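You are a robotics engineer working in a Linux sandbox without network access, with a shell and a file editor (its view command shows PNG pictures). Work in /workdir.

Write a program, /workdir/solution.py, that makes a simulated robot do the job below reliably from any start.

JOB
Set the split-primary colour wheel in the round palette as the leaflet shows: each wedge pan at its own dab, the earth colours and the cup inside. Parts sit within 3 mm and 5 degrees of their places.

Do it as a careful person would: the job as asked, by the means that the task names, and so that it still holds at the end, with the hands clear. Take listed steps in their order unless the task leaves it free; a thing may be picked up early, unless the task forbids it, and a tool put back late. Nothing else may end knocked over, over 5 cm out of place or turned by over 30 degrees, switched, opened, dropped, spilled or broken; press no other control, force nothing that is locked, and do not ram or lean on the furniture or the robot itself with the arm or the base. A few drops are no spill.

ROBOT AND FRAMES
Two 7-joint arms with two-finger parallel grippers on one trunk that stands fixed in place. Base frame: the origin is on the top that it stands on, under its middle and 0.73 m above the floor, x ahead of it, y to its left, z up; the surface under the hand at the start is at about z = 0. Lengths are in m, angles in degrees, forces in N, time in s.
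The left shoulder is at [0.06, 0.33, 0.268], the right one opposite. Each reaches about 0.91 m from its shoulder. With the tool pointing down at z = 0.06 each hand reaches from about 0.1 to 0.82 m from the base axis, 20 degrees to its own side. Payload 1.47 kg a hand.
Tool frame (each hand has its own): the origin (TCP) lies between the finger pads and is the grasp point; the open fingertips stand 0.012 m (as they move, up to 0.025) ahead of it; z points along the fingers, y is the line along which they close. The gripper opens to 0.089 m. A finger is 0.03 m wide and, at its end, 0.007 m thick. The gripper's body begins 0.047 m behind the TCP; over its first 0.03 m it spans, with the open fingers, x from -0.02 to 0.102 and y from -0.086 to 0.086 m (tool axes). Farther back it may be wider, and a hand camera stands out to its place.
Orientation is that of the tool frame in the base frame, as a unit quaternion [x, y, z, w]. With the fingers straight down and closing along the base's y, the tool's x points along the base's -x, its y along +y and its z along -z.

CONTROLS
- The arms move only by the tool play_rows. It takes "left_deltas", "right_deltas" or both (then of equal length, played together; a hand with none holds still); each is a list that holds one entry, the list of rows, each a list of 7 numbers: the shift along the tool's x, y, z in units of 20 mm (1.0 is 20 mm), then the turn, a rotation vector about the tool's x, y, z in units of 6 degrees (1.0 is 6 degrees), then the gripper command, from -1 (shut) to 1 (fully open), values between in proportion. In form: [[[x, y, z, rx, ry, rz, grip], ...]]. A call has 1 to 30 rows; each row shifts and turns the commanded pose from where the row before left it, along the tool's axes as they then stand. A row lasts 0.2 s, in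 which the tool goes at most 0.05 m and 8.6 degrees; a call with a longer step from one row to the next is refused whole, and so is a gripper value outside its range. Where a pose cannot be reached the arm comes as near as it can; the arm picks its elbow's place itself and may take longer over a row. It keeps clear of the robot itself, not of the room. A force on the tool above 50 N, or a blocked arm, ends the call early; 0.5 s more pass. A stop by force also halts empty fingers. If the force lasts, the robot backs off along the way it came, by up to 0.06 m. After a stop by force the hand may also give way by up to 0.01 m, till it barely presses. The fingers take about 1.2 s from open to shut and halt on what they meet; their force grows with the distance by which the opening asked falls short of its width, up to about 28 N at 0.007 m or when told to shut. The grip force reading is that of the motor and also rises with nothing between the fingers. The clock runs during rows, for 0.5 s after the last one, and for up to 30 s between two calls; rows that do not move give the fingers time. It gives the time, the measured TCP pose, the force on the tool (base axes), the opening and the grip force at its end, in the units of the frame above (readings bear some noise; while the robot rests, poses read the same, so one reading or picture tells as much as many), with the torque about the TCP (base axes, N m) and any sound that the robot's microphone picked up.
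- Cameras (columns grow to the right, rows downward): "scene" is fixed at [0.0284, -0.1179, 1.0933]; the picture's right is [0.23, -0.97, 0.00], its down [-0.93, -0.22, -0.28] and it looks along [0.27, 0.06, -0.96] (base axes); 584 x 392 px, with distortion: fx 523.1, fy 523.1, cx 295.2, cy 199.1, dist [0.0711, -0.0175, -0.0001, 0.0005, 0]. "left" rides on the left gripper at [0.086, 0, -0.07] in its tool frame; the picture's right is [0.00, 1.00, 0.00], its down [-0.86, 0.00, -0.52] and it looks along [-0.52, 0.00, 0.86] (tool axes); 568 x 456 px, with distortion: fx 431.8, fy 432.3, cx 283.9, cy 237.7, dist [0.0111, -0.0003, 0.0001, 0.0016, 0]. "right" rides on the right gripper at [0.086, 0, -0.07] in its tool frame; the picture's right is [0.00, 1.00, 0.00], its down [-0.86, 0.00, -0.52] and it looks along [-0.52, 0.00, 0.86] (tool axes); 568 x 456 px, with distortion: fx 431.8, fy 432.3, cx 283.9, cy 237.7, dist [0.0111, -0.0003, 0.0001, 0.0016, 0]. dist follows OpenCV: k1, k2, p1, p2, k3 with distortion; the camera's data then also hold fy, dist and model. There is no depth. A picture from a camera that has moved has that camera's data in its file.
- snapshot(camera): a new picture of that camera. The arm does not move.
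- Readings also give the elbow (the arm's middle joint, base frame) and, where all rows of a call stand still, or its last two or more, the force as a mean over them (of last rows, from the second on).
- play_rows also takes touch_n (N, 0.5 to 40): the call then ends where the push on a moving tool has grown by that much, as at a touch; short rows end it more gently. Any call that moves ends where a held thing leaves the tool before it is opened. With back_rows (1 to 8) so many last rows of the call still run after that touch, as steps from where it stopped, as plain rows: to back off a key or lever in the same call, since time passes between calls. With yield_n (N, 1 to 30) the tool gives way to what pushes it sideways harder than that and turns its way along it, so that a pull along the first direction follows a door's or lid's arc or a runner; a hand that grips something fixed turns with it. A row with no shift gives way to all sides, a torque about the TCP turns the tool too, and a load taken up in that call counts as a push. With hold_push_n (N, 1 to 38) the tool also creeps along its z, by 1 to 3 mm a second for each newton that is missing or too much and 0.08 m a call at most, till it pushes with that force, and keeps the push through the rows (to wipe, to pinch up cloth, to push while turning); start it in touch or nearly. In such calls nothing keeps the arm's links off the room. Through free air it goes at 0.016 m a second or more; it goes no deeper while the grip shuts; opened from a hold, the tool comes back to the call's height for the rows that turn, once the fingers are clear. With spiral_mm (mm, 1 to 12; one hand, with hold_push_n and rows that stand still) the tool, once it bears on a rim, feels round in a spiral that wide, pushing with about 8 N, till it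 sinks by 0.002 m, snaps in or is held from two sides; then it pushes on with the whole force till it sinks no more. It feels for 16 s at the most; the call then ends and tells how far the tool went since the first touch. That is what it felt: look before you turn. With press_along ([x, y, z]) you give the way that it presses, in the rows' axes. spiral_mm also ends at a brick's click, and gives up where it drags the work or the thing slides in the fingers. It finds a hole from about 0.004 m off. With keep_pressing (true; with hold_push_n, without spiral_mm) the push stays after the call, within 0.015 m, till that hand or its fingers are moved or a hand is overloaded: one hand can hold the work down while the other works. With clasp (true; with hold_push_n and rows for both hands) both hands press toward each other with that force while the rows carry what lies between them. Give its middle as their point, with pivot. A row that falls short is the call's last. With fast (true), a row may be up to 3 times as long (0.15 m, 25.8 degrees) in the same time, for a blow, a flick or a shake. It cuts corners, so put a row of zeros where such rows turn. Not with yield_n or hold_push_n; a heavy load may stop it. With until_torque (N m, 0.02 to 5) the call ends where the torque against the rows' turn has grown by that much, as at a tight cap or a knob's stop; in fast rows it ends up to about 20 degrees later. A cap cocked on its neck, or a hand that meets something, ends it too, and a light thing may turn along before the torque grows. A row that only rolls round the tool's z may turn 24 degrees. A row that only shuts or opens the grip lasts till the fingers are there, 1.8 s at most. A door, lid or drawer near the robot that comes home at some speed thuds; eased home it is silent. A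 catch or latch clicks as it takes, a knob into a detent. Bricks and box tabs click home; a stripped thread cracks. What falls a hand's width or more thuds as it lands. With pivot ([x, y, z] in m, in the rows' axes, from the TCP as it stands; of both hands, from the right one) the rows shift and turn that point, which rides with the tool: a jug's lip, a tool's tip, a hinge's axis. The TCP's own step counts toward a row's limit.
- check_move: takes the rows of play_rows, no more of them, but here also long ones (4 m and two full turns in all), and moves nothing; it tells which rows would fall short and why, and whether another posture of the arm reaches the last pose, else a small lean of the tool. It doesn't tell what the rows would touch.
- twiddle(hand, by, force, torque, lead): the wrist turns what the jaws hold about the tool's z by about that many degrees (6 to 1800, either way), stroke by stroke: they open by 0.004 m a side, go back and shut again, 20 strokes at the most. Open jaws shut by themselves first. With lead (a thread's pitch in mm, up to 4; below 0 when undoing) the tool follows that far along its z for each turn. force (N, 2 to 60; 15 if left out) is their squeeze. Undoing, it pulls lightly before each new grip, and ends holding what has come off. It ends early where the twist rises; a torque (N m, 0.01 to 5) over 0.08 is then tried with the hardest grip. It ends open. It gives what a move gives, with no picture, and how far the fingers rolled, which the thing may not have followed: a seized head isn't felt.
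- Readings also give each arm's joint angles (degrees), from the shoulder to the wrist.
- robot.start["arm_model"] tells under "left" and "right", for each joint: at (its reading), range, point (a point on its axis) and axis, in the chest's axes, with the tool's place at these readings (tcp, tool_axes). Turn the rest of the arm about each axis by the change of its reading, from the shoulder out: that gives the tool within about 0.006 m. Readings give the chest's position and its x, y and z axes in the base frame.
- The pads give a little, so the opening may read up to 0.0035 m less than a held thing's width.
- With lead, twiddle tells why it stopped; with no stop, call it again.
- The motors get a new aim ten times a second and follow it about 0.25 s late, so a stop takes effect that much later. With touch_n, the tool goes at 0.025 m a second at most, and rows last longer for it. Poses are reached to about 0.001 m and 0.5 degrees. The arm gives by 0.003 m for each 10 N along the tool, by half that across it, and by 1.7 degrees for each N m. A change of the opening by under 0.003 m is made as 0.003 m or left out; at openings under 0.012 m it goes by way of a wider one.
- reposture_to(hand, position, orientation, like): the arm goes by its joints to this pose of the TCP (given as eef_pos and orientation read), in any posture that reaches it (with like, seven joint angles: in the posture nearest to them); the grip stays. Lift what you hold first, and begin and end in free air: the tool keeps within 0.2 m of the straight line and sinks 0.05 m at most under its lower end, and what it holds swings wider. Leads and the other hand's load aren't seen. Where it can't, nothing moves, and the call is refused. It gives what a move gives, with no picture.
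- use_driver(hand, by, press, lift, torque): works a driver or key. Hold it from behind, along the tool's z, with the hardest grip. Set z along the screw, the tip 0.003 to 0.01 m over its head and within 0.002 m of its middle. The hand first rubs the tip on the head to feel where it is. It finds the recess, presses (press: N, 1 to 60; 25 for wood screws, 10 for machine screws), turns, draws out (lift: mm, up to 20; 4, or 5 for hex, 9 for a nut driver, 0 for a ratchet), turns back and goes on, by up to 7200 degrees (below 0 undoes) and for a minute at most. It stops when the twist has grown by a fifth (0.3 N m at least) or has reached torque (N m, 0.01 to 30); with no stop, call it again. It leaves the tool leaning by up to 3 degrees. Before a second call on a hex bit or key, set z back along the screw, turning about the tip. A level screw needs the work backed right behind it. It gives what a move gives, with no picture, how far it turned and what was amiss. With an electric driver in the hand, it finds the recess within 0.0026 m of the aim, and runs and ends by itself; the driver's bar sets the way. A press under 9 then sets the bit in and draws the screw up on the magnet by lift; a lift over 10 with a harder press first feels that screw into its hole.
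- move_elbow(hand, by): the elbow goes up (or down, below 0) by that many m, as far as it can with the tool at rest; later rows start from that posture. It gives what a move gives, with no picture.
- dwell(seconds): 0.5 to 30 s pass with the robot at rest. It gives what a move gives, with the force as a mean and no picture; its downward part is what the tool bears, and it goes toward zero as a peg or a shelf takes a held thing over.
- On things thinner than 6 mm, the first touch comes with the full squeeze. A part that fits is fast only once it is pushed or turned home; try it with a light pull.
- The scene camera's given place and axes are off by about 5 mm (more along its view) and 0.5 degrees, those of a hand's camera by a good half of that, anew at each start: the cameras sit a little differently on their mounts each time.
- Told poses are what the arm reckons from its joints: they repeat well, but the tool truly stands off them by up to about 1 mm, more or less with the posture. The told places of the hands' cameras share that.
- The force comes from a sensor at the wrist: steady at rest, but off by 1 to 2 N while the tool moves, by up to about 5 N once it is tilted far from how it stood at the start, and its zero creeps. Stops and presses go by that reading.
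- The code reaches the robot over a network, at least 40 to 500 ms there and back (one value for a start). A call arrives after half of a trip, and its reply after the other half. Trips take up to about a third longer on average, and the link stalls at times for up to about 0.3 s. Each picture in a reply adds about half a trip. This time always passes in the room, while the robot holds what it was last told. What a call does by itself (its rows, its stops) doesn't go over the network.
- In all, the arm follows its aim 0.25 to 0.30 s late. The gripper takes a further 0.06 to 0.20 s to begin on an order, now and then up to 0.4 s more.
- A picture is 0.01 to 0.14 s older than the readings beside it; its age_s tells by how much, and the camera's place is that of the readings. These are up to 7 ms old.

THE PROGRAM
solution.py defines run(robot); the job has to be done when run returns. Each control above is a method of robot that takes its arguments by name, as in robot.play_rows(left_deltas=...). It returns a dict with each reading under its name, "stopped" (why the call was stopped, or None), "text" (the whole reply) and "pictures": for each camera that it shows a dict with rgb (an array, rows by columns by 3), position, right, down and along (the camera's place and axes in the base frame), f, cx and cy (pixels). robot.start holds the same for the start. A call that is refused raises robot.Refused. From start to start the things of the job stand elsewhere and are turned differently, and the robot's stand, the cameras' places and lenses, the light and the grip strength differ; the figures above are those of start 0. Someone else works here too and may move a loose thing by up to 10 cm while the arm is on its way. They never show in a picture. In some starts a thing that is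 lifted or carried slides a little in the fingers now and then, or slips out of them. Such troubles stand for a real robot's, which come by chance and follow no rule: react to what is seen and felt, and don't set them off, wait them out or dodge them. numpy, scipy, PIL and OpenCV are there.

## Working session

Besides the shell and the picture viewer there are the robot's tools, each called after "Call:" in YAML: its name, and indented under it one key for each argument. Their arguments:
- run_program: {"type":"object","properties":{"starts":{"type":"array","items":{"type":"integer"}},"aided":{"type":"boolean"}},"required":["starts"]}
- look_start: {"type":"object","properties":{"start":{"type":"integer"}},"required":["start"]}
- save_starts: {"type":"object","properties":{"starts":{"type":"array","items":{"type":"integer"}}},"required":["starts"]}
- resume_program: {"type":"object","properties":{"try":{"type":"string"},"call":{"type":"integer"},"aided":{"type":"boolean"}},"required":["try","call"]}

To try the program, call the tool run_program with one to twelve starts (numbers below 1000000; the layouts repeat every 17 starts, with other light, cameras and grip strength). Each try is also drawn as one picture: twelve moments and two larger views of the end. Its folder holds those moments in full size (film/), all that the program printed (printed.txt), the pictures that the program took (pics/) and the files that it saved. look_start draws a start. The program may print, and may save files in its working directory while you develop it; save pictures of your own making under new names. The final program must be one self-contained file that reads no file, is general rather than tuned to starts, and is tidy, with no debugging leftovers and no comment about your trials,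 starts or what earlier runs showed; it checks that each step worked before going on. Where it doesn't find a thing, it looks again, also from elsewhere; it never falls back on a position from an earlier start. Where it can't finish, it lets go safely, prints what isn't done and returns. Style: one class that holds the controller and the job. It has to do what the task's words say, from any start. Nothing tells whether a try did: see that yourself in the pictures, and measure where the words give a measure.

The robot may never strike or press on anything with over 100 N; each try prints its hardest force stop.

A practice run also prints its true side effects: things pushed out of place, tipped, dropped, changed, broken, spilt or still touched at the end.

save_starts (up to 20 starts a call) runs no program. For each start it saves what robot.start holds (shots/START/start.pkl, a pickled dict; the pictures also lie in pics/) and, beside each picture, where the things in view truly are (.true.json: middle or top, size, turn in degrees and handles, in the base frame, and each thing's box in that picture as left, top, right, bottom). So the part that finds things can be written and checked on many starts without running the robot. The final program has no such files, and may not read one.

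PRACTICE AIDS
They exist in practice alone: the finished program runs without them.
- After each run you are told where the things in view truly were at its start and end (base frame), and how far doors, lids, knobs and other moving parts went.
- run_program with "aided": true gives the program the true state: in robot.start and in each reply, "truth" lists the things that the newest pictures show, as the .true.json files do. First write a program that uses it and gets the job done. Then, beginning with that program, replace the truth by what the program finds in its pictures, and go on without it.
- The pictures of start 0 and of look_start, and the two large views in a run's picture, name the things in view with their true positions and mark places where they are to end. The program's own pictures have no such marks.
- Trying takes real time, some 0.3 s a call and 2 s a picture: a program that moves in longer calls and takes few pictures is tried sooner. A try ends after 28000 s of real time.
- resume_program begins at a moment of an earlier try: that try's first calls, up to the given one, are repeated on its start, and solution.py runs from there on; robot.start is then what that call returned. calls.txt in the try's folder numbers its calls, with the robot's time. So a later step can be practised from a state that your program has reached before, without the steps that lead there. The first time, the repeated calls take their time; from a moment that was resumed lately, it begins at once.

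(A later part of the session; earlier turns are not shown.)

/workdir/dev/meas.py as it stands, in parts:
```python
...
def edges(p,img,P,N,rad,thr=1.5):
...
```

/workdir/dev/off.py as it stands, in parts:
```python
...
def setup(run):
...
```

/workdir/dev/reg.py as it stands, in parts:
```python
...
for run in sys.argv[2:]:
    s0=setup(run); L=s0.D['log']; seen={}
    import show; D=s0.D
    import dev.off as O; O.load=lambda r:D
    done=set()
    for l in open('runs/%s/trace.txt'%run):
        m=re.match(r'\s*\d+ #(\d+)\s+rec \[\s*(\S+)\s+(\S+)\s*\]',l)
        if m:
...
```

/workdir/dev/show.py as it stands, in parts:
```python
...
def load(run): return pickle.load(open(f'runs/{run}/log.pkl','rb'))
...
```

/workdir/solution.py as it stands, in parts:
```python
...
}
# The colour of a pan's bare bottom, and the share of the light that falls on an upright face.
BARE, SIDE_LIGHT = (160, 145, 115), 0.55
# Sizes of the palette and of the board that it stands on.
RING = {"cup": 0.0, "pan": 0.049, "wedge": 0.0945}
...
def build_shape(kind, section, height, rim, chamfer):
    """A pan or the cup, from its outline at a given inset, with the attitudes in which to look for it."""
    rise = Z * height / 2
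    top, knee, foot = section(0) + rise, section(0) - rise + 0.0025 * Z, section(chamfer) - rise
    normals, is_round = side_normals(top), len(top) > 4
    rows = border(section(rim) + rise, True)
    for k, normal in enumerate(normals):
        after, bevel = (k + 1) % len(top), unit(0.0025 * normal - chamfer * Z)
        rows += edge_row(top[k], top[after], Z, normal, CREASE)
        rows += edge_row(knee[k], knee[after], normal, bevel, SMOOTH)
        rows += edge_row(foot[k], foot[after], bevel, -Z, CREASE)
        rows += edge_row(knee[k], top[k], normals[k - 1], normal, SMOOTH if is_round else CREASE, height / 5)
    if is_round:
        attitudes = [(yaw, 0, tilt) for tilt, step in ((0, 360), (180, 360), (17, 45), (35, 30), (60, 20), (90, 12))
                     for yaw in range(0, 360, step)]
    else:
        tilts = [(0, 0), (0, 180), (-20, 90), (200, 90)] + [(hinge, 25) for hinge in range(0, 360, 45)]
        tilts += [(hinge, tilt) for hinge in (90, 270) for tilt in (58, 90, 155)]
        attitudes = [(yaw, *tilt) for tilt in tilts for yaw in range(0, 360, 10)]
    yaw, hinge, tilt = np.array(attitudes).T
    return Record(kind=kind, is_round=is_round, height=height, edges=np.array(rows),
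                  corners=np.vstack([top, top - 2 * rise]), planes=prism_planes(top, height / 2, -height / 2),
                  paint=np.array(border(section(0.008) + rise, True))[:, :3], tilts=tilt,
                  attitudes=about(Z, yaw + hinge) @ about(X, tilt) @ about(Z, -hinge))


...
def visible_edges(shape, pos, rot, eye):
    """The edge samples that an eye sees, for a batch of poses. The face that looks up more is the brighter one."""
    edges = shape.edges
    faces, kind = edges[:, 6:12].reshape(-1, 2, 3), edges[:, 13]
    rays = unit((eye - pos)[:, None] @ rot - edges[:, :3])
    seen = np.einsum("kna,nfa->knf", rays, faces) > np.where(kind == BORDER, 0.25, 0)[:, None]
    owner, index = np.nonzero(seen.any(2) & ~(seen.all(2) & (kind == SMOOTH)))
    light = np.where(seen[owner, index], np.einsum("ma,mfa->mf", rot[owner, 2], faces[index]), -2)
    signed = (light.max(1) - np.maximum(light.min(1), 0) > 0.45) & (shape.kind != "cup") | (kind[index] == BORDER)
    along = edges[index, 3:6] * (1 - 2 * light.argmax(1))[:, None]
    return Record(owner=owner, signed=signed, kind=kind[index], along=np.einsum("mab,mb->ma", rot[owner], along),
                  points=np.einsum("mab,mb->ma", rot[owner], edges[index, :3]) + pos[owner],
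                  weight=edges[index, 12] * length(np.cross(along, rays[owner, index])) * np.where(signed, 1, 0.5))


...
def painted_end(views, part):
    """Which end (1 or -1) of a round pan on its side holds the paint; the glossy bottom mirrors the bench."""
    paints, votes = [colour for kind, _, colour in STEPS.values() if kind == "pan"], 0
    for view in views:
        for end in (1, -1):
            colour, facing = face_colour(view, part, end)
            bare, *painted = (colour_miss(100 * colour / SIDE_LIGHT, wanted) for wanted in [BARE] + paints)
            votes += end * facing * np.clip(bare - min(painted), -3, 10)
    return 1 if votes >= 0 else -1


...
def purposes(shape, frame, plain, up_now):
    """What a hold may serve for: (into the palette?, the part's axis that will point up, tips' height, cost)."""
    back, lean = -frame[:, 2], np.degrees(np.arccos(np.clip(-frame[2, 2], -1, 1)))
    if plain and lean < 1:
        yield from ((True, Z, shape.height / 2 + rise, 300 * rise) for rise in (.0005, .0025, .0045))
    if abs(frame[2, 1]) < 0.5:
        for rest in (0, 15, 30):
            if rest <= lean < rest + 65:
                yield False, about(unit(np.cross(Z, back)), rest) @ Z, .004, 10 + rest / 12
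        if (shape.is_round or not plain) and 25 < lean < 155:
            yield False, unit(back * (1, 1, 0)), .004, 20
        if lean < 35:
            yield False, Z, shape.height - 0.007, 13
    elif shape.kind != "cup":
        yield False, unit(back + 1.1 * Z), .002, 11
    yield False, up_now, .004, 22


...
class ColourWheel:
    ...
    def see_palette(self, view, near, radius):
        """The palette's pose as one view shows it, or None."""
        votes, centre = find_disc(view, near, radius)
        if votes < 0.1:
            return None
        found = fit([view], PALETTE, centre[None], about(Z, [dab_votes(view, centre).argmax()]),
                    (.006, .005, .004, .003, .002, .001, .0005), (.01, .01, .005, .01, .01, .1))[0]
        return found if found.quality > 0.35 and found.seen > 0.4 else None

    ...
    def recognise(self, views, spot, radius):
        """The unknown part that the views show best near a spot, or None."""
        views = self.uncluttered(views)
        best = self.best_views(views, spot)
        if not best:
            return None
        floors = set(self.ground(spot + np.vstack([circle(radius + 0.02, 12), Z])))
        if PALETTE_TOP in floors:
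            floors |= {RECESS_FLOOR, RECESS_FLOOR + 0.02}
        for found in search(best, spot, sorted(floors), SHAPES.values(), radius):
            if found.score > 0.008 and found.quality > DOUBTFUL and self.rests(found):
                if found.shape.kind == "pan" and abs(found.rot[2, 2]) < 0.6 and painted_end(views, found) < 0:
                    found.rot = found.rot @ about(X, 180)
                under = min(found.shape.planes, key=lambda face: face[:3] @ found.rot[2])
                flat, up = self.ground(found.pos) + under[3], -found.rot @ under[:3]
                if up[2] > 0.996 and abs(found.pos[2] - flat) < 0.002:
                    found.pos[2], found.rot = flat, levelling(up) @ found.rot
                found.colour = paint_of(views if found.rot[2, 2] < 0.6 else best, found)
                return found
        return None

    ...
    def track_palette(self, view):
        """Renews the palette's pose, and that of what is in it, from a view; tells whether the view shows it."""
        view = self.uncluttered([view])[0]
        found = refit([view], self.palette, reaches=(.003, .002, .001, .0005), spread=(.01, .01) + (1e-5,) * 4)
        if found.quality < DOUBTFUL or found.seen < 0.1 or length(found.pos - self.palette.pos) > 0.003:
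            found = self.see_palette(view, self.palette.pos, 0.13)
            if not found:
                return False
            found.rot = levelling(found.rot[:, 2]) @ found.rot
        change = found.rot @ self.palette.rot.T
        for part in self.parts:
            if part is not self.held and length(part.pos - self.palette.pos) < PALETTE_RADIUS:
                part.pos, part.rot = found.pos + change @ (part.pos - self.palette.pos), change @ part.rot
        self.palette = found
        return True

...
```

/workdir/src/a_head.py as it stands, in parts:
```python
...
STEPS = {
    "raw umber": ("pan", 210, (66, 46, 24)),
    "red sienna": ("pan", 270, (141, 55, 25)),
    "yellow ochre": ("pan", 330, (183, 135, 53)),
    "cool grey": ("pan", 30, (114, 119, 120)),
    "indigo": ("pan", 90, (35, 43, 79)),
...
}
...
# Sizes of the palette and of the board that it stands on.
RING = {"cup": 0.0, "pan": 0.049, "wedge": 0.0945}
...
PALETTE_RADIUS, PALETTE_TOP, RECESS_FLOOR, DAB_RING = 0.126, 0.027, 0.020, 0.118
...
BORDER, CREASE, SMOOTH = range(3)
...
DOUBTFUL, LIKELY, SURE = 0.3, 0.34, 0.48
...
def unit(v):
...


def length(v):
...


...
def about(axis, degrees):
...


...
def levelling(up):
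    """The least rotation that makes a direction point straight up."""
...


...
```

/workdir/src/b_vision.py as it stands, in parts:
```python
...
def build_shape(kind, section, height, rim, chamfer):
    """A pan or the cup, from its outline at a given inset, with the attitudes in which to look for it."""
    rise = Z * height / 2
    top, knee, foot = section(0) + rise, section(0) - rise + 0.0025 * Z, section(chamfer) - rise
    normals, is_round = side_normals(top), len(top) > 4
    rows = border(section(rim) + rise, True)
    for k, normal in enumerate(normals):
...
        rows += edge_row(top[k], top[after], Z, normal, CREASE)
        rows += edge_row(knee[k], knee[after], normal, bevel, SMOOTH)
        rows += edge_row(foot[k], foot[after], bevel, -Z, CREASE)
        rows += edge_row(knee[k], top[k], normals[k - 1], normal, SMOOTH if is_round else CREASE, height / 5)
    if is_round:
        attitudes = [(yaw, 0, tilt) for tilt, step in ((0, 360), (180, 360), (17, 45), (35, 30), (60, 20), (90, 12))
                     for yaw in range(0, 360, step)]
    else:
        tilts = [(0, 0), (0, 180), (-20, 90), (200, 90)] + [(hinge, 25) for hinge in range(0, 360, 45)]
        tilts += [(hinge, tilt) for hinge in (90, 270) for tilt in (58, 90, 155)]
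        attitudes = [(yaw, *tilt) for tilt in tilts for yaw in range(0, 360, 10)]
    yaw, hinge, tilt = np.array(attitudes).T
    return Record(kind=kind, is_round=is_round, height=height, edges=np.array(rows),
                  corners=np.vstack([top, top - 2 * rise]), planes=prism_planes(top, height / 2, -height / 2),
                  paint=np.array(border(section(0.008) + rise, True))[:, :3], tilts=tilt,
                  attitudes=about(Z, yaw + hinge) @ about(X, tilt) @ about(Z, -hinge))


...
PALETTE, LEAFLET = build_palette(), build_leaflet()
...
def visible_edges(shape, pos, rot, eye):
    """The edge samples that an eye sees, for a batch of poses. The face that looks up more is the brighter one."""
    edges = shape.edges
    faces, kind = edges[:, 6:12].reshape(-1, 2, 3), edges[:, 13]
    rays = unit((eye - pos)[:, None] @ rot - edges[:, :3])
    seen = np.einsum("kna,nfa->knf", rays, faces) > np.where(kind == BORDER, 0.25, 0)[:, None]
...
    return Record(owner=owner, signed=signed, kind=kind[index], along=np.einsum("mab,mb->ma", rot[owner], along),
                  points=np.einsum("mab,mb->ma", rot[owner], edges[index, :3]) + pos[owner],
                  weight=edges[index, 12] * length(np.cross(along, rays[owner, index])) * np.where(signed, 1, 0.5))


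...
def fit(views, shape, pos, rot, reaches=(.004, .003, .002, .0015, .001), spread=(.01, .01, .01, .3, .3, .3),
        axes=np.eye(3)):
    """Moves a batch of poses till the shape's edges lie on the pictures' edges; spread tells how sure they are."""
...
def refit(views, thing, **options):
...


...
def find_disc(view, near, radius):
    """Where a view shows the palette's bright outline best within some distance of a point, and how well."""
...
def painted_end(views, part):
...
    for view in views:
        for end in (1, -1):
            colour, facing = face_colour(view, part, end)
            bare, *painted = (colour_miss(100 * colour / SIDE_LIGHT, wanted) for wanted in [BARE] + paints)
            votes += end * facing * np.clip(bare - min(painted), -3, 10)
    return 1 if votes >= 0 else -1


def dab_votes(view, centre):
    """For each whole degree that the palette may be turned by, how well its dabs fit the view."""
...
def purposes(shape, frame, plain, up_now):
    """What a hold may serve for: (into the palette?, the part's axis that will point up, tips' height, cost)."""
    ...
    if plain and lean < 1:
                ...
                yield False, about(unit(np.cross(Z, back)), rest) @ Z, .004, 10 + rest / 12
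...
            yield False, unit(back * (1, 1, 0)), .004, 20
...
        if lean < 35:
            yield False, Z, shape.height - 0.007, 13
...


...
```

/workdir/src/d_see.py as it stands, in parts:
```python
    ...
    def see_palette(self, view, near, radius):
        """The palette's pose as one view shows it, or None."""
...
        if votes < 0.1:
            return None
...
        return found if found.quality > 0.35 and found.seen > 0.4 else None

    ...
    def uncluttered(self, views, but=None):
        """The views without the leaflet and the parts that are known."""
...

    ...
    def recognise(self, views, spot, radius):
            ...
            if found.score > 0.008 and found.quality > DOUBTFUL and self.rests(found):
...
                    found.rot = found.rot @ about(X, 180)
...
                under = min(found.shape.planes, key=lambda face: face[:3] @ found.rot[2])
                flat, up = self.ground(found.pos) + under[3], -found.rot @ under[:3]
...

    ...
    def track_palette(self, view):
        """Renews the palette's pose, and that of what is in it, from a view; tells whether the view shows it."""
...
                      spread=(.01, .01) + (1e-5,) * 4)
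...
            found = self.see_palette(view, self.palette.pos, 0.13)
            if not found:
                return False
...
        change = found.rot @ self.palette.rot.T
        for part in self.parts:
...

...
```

```bash
cd /workdir && cat > /tmp/e.py <<'E'
from dev.ed import *
sub("        after, bevel = (k + 1) % len(top), unit(0.0025 * normal - chamfer * Z)\n","        after, bevel = (k + 1) % len(top), BEVEL_LIGHT * unit(0.0025 * normal - chamfer * Z)\n")
sub("""# The colour of a pan's bare bottom, and the share of the light that falls on an upright face.
BARE, SIDE_LIGHT = (160, 145, 115), 0.55
""","""# The colour of a pan's bare bottom; the share of the light on an upright face; how much more a bevel catches.
BARE, SIDE_LIGHT, BEVEL_LIGHT = (160, 145, 115), 0.55, 1.4
""")
sub("""    owner, index = np.nonzero(seen.any(2) & ~(seen.all(2) & (kind == SMOOTH)))
    light = np.where(seen[owner, index], np.einsum("ma,mfa->mf", rot[owner, 2], faces[index]), -2)
    signed = (light.max(1) - np.maximum(light.min(1), 0) > 0.45) & (shape.kind != "cup") | (kind[index] == BORDER)
    along = edges[index, 3:6] * (1 - 2 * light.argmax(1))[:, None]
""","""    light = np.where(seen, np.einsum("ka,nfa->knf", rot[:, 2], faces), -2)
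    signed = (light.max(2) - np.maximum(light.min(2), 0) > 0.45) & (shape.kind != "cup") | (kind == BORDER)
    owner, index = np.nonzero(seen.any(2) & ~(seen.all(2) & (kind == SMOOTH) & ~signed))
    signed, along = signed[owner, index], edges[index, 3:6] * (1 - 2 * light[owner, index].argmax(1))[:, None]
""")
sub('''    """Which end (1 or -1) of a round pan on its side holds the paint; the glossy bottom mirrors the bench."""
    paints, votes = [colour for kind, _, colour in STEPS.values() if kind == "pan"], 0''','''    """Which end (1 or -1) of a pan on its side holds the paint; the glossy bottom mirrors the bench."""
    paints, votes = [colour for kind, _, colour in STEPS.values() if kind == part.shape.kind], 0''')
sub("""                if found.shape.kind == "pan" and abs(found.rot[2, 2]) < 0.6 and painted_end(views, found) < 0:
                    found.rot = found.rot @ about(X, 180)
""","""                if found.shape.kind != "cup" and abs(found.rot[2, 2]) < 0.6 and painted_end(views, found) < 0:
                    found.rot = found.rot @ about(X, 180)
                    found = refit(best, found, reaches=(.002, .0015, .001))
""")
sub("""        if (shape.is_round or not plain) and 25 < lean < 155:
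            yield False, unit(back * (1, 1, 0)), .004, 20
""","""        if shape.is_round and 25 < lean < 155:
            yield False, unit(back * (1, 1, 0)), .004, 20
        elif 95 < lean < 155:
            yield False, max(-shape.planes[:4, :3], key=back.dot), .004, 19
""")
sub("""        votes, centre = find_disc(view, near, radius)
        if votes < 0.1:
            return None
        found = fit([view], PALETTE, centre[None], about(Z, [dab_votes(view, centre).argmax()]),
                    (.006, .005, .004, .003, .002, .001, .0005), (.01, .01, .005, .01, .01, .1))[0]
""","""        bare = self.uncluttered([view])
        votes, centre = find_disc(bare[0], near, radius)
        if votes < 0.1:
            return None
        unmoved = self.parts and length(centre - self.palette.pos) < 0.01
        rot = self.palette.rot if unmoved else about(Z, dab_votes(view, centre).argmax())
        found = fit(bare, PALETTE, centre[None], rot[None], reaches=(.006, .005, .004, .003, .002, .001, .0005),
                    spread=(.01, .01) + ((1e-5,) * 4 if unmoved else (.005, .01, .01, .1)))[0]
""")
sub("""        view = self.uncluttered([view])[0]
        found = refit([view], self.palette, reaches=(.003, .002, .001, .0005), spread=(.01, .01) + (1e-5,) * 4)
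        if found.quality < DOUBTFUL or found.seen < 0.1 or length(found.pos - self.palette.pos) > 0.003:
""","""        found = refit(self.uncluttered([view]), self.palette, reaches=(.003, .002, .001, .0005),
                      spread=(.01, .01) + (1e-5,) * 4)
        if found.seen < 0.1 or found.quality < (DOUBTFUL if length(found.pos - self.palette.pos) < 0.003 else SURE):
""")
sub("""            found.rot = levelling(found.rot[:, 2]) @ found.rot
        change""","""            found.pos[2], found.rot = PALETTE_TOP, levelling(found.rot[:, 2]) @ found.rot
        change""")
E
python /tmp/e.py; R="027_start2000 027_start2001 027_start2007 027_start2011 027_start2016 027_start1031 024_start1022 024_start1026"; python dev/reg.py /tmp/after.pkl $R; cat > dev/cmp.py <<'E'
import pickle,sys,numpy as np
A,B=(pickle.load(open(f,'rb')) for f in sys.argv[1:3])
def good(k,v):
    key,r=v
    if k[2]=='trk': return r[0]==(r[1]<4) and (not r[0] or r[2]<3)
    if key is None: return r is None or r[0]<=.34
    return bool(r) and r[0]>.34 and abs(r[1]-(key[1] or 0))<10 and r[2]<3
for n,D in (('before',A),('after',B)): print(n,[(t,sum(good(k,v) for k,v in D.items() if k[2]==t),sum(k[2]==t for k in D)) for t in ('rec','trk')])
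for k in A:
    if not(good(k,A[k]) and good(k,B[k])): print(k[0][-4:],k[1],k[2],A[k][0] and (A[k][0][0][:12],A[k][0][1]),A[k][1],'->',B[k][1],'ok' if good(k,B[k]) else 'BAD')
E
python dev/cmp.py /tmp/before.pkl /tmp/after.pkl
```

```text
94
before [('rec', 57, 64), ('trk', 15, 30)]
after [('rec', 61, 64), ('trk', 14, 30)]
2000 20 rec ('mixed green ', 90) (0.51, 86, 3.3) -> (0.66, 90, 0.8) ok
2000 38 rec ('raw umber ro', 180) (0.6, 169, 0.7) -> (0.68, 180, 0.8) ok
2000 99 rec ('indigo round', 180) (0.43, 1, 3.8) -> (0.63, 180, 1.2) ok
2000 100 trk ('indigo', 180) (True, 1.7, 2.0) -> (False, 1.7, 1.7) BAD
2000 155 trk ('mixed green', 90) (True, 3.5, 4.4) -> (True, 3.5, 4.4) BAD
2011 64 rec None (0.48, 0, []) -> (0.48, 0, []) BAD
2011 170 trk ('mixed orange', 15) (False, 0.9, 0.9) -> (False, 0.9, 0.9) BAD
2016 57 trk ('steel cup', 90) (False, 1.3, 1.3) -> (False, 1.3, 1.3) BAD
2016 111 trk ('mixed green', 90) (False, 3.5, 3.5) -> (False, 3.5, 3.5) BAD
2016 149 trk ('mixed orange', 15) (False, 0.9, 0.9) -> (False, 0.9, 0.9) BAD
2016 155 trk ('mixed green', 90) (True, 3.5, 4.4) -> (True, 3.5, 4.4) BAD
1031 20 rec ('mixed green ', 90) (0.51, 86, 3.3) -> (0.66, 90, 0.8) ok
1031 54 rec None (0.41, 94, []) -> (0.41, 94, []) BAD
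1031 67 trk ('steel cup', 90) (False, 1.3, 1.3) -> (False, 1.3, 1.3) BAD
1031 102 rec None (0.68, 170, []) -> (0.7, 180, []) BAD
1031 111 trk ('mixed green', 90) (False, 3.5, 3.5) -> (False, 3.5, 3.5) BAD
1031 149 trk ('mixed green', 90) (True, 3.5, 3.6) -> (True, 3.5, 3.6) BAD
1022 100 trk ('steel cup', 90) (False, 1.3, 1.3) -> (False, 1.3, 1.3) BAD
1022 104 trk ('steel cup', 90) (False, 1.3, 1.3) -> (False, 1.3, 1.3) BAD
1022 143 trk ('mixed orange', 15) (False, 0.7, 0.7) -> (False, 0.7, 0.7) BAD
1026 57 trk ('steel cup', 90) (False, 1.3, 1.3) -> (False, 1.3, 1.3) BAD
1026 127 trk ('mixed orange', 15) (False, 0.7, 0.7) -> (False, 0.7, 0.7) BAD
1026 131 trk ('mixed orange', 15) (False, 0.7, 0.7) -> (False, 0.7, 0.7) BAD
```

```bash
cd /workdir && python - <<'E'
t=open('dev/reg.py').read()
t=t.replace("out={}\n","out={}\nimport dev.off as O\nif os.environ.get('OLD'): exec(open(os.environ['OLD']).read().split('# ======== development')[0],S.__dict__)\n").replace("    s0=setup(run);","    O.load=load; s0=setup(run);")
open('dev/reg.py','w').write(t)
E
R="027_start2000 027_start2001 027_start2004 027_start2007 027_start2011 027_start2016 027_start1031 027_start1040 024_start1022 024_start1026 024_start1030 024_start1007"; (OLD=runs/027_start2000/solution.py python dev/reg.py /tmp/before.pkl $R &  python dev/reg.py /tmp/after.pkl $R; wait); python dev/cmp.py /tmp/before.pkl /tmp/after.pkl
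```

```text
225
225
before [('rec', 130, 135), ('trk', 76, 90)]
after [('rec', 133, 135), ('trk', 84, 90)]
2000 20 rec ('mixed green ', 90) (0.51, 86, 3.3) -> (0.66, 90, 0.8) ok
2000 38 rec ('raw umber ro', 180) (0.6, 169, 0.7) -> (0.68, 180, 0.8) ok
2000 99 rec ('indigo round', 180) (0.43, 1, 3.8) -> (0.63, 180, 1.2) ok
2000 100 trk ('indigo', 180) (True, 1.7, 2.0) -> (False, 1.7, 1.7) BAD
2000 155 trk ('mixed green', 90) (True, 3.5, 4.4) -> (True, 3.5, 4.4) BAD
2001 62 rec ('indigo round', 180) (0.65, 180, 0.6) -> (0.56, 170, 1.3) BAD
2004 37 rec ('cool grey ro', 180) (0.62, 169, 0.7) -> (0.76, 180, 0.7) ok
2007 58 trk ('yellow ochre', 180) (False, 0.6, 0.6) -> (True, 0.6, 0.8) ok
2007 65 trk ('yellow ochre', 180) (False, 0.8, 0.8) -> (True, 0.8, 1.1) ok
2007 72 trk ('yellow ochre', 180) (False, 0.8, 0.8) -> (True, 0.8, 1.3) ok
2007 79 trk ('yellow ochre', 180) (False, 0.6, 0.6) -> (True, 0.6, 1.2) ok
2007 86 trk ('yellow ochre', 180) (False, 0.6, 0.6) -> (True, 0.6, 0.8) ok
2007 93 trk ('yellow ochre', 180) (False, 0.7, 0.7) -> (True, 0.7, 1.7) ok
2007 161 trk ('permanent ro', 18) (False, 1.7, 1.7) -> (False, 1.7, 1.7) BAD
2016 32 trk ('red sienna', 32) (True, 3.0, 4.2) -> (True, 3.0, 4.2) BAD
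2016 66 trk ('permanent ro', 18) (True, 5.1, 4.6) -> (True, 5.1, 4.6) BAD
2016 90 trk ('phthalo blue', 30) (True, 2.9, 3.6) -> (True, 2.9, 3.6) BAD
1031 111 trk ('mixed green', 180) (False, 0.6, 0.6) -> (True, 0.6, 0.8) ok
1031 126 trk ('mixed green', 180) (False, 0.4, 0.4) -> (True, 0.4, 1.0) ok
1031 157 trk ('mixed green', 180) (False, 1.2, 1.2) -> (True, 1.2, 0.8) ok
1022 59 rec ('raw umber ro', 100) (0.35, 90, 5.7) -> (0.35, 90, 5.7) BAD
```

```bash
cd /workdir && cat mk.sh && sh mk.sh && wc -l solution.py && cat dev/trace.py && ls runs | tail -12
```

```text
cat src/*.py > solution.py; [ "$1" = final ] || cat dev/trace.py >> solution.py; python -c "import solution"
1676 solution.py


# ======== development trace
import pickle, sys, time, traceback
np.set_printoptions(precision=1, suppress=True, linewidth=200)
def run(robot):
    out = open('trace.txt', 'w'); log = []; moves = []; G = globals(); flags = []
    def say(*a, flag=False):
        line = '%4.0f #%d ' % (s.reading['t'], len(log) - 1) + ' '.join(str(x) for x in a)
        print(line, file=out, flush=True)
        if flag: flags.append(line)
    tilt = lambda r: round(float(np.degrees(np.arccos(np.clip(r[2, 2], -1, 1)))), 1)
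    def desc(f): return f and '%s %s t%s q%.2f s%.0f c%s' % (f.shape.kind, f.pos * 1e3, tilt(f.rot), f.quality, f.score * 1e3, None if getattr(f, 'colour', None) is None else f.colour.round())
    class W:
        n = 0
        def __getattr__(w, k):
            f = getattr(robot, k)
            if k in ('start', 'Refused'): return f
            def call(**a):
                try: r = f(**a)
                except robot.Refused as e: say('REFUSED', k, str(e)[:150], flag='no way' not in str(e)); raise
                W.n += 1
                if k in ('reposture_to', 'play_rows', 'move_elbow'):
                    h = a.get('hand') or [x for x in HANDS if x + '_deltas' in a][0]; q1 = r[h + '_joint angles']
                    gap = (distance_to(s.room()[1:], forward(s.arms[h], np.radians(q1)).balls[0]) - ARM_BALLS[:, 4])[5:].min()
                    moves.append(dict(k=k, hand=h, q0=s.reading[h + '_joint angles'], like=a.get('like'), q1=q1, dt=r['t'] - s.reading['t'], held=bool(s.held), gap=gap, n=W.n, stopped=r['stopped']))
                    if gap < .02 and s.board and not (len(moves) > 1 and moves[-2]['gap'] < gap + .002): say('NEAR', k, W.n, h, 'gap %.3f' % gap, q1)
                    if 'leant' in r['text']: say('LEANT', [l for l in r['text'].split('\n') if 'leant' in l])
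                if k == 'snapshot':
                    p = dict(r['pictures'][a['camera']]); p['rgb'] = cv2.imencode('.png', p['rgb'])[1]
                    tag = [x.name for x in traceback.extract_stack() if x.name in ('find_palette', 'take_stock', 'survey', 'inspect', 'shove', 'pick', 'seat', 'confirm', 'hunt', 'review', 'set_down')][-1]
                    snap = lambda t: t and {k: (v.kind if k == 'shape' else pickle.loads(pickle.dumps(v))) for k, v in vars(t).items()}
                    log.append(dict(tag=tag, hand=a['camera'], pic=p, reading={k: v for k, v in s.reading.items() if k not in ('truth', 'pictures')}, truth=r.get('truth'), call=W.n,
                                    state=dict(parts=[snap(t) for t in s.parts], palette=snap(s.palette), board=snap(s.board), leaflet=snap(s.leaflet), held=s.held and s.held.name, mount=dict(s.mount), grey=dict(s.grey))))
                elif k == 'check_move':
                    if 'fall short' in r['text']: say('CHECK', r['text'][:200], flag=True)
                elif r['stopped'] and 'as was asked' not in r['stopped']: say('STOP', k, W.n, r['stopped'][:150], r[(s.active or 'left') + '_eef_pos'], flag=True)
                if 'sound' in str(r.get('text')) or 'heard' in str(r.get('text')): say('SOUND', [l for l in r['text'].split('\n') if 'sound' in l or 'heard' in l], flag=True)
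                return r
            return call
    s = ColourWheel(W())
    def wrap(name, after):
        f = getattr(s, name)
        def g(*a, **k):
            t = time.process_time(); pre = s.held and s.held.in_hand, [getattr(x, 'pos', None) for x in a], s.palette
            r = f(*a, **k); after(r, a, pre, time.process_time() - t); return r
        setattr(s, name, g)
    fit0 = G['fit']; last = []; prev = []
    def fit1(*a, **k): prev[:] = last; last[:] = fit0(*a, **k); return list(last)
    G['fit'] = fit1
    wrap('calibrate', lambda r, a, p, t: say('cal', len(a[0]), r.pos * 1e3, round(np.degrees(between(np.eye(3), r.rot)[2]), 2), s.mount[a[0][0][0].hand] * 1e3))
    wrap('find_leaflet', lambda r, a, p, t: say('leaflet', desc(r), flag=not r))
    wrap('recognise', lambda r, a, p, t: say('  rec', (a[1][:2] * 1e3).round(), desc(r)))
    wrap('enlist', lambda r, a, p, t: say('  enlist', getattr(a[0], 'name', None), len(s.parts)))
    wrap('forget', lambda r, a, p, t: say('forget', a[0].name, sys._getframe(2).f_code.co_name, flag=sys._getframe(2).f_code.co_name != 'set_down'))
    wrap('plan_pick', lambda r, a, p, t: say('PLAN', a[0].name, tilt(a[0].rot), r and '%s final %s cost %.1f w %.3f open %.3f tooltilt %.0f up %s' % (r.hand, r.hold.final, r.cost, r.hold.most, r.opening, 180 - tilt(r.rot), r.hold.up), 'cpu %.1f' % t, flag=not r))
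    wrap('plan_shove', lambda r, a, p, t: say('SHOVE', a[0].name, r and (r.hand, r.way[[2, -1]].ravel() * 1e3, 180 - tilt(r.rot)), 'cpu %.1f' % t, flag=True))
    wrap('plan_setting_down', lambda r, a, p, t: say('  spot', r and (r.way[-1] * 1e3, 180 - tilt(r.rot), np.degrees(r.joints).round()), flag=not r))
    wrap('track', lambda r, a, p, t: say('  track', a[1].name, r, 'q%.2f free %.2f' % (prev[0].quality, last[0].quality), 'moved', (prev[0].pos - p[1][1]) * 1e3, *(['off', (a[1].pos - s.place_of(a[1].name)[0]) * 1e3] if length(a[1].pos - s.place_of(a[1].name)[0]) < .02 else [])))
    wrap('track_palette', lambda r, a, p, t: say('  pal', r, 'q%.2f' % last[0].quality, (s.palette.pos - p[2].pos) * 1e3, flag=not r or length(s.palette.pos - p[2].pos) > .003))
    wrap('track_in_hand', lambda r, a, p, t: say('  inhand', 'q%.2f free %.2f d%.1f' % (last[0].quality, max(f.quality for f in prev), 1e3 * length(last[0].pos - s.tool(s.active)[0] - s.tool(s.active)[1] @ p[0][0])), (s.held.in_hand[0] - p[0][0]) * 1e3, np.degrees(between(p[0][1], s.held.in_hand[1])), s.width(s.active), flag=length(s.held.in_hand[0] - p[0][0]) > .002))
    wrap('lower', lambda r, a, p, t: r[0] > 1e-4 and say('  lower', sys._getframe(2).f_code.co_name, 'short %.1f' % (r[0] * 1e3), r[1], flag=r[0] > .0025))
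    wrap('travel', lambda r, a, p, t: r or say('NO TRAVEL', a[0], np.degrees(a[1]).round(), flag=True))
    wrap('look', lambda r, a, p, t: r or say('NO LOOK', a[:2]))
    wrap('pick', lambda r, a, p, t: r or say('NO PICK', a[0].name, s.width(a[1].hand), flag=True))
    import os
    start = int(os.getcwd().split('start')[-1]); dice = np.random.default_rng(start); travel0 = s.travel; drops = []
    def travel1(hand, *a):
        r = travel0(hand, *a)
        if r and s.held and sys._getframe(1).f_code.co_name == 'seat' and dice.random() < .22 and len(drops) < 4:
            pos = s.aim[hand][0]; d = dice.normal(size=3) * (1, 1, 0) * dice.choice([.004, .015, .035])
            if s.in_reach(hand, pos + d, s.aim[hand][1]):
                s.move(hand, pos + d); w = s.opening[hand]; s.grip(hand, .05); s.grip(hand, w); drops.append(1); say('INJECT', s.held.name, d * 1e3)
        return r
    if 1000 <= start < 2000: s.travel = travel1
    pick0 = s.pick
    def pick1(part, plan):
        r = pick0(part, plan); hand = plan.hand
        if r and dice.random() < .3 and len(drops) < 5:
            pos, rot = s.aim[hand]; pos = pos + dice.uniform(.02, .06) * Z; rot = about(unit(dice.normal(size=3) * (1, 1, 0)), dice.uniform(25, 50)) @ rot
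            if s.choose(hand, pos[None, None], rot[None], np.zeros(1), gripper_balls(.05)) and s.tool_gaps(gripper_balls(.05), pos, rot) > .02:
                q = s.choose(hand, pos[None, None], rot[None], np.zeros(1), gripper_balls(.05))[1]
                if s.travel(hand, q, pos, rot):
                    w = s.opening[hand]; s.grip(hand, w + .03); s.grip(hand, w); drops.append(1); say('INJECT', part.name); return s.still_held()
        return r
    if 2000 <= start < 3000: s.pick = pick1
    try: s.run()
    finally:
        G['fit'] = fit0
        pickle.dump(dict(start={k: v for k, v in robot.start.items() if k != 'pictures'}, log=log, moves=moves), open('log.pkl', 'wb'))
        print('\n'.join(flags[:0])); print('pics', len(log), 'cpu', round(time.process_time()))
026_start115
026_start116
026_start117
026_start118
027_start1031
027_start1040
027_start2000
027_start2001
027_start2004
027_start2007
027_start2011
027_start2016
```

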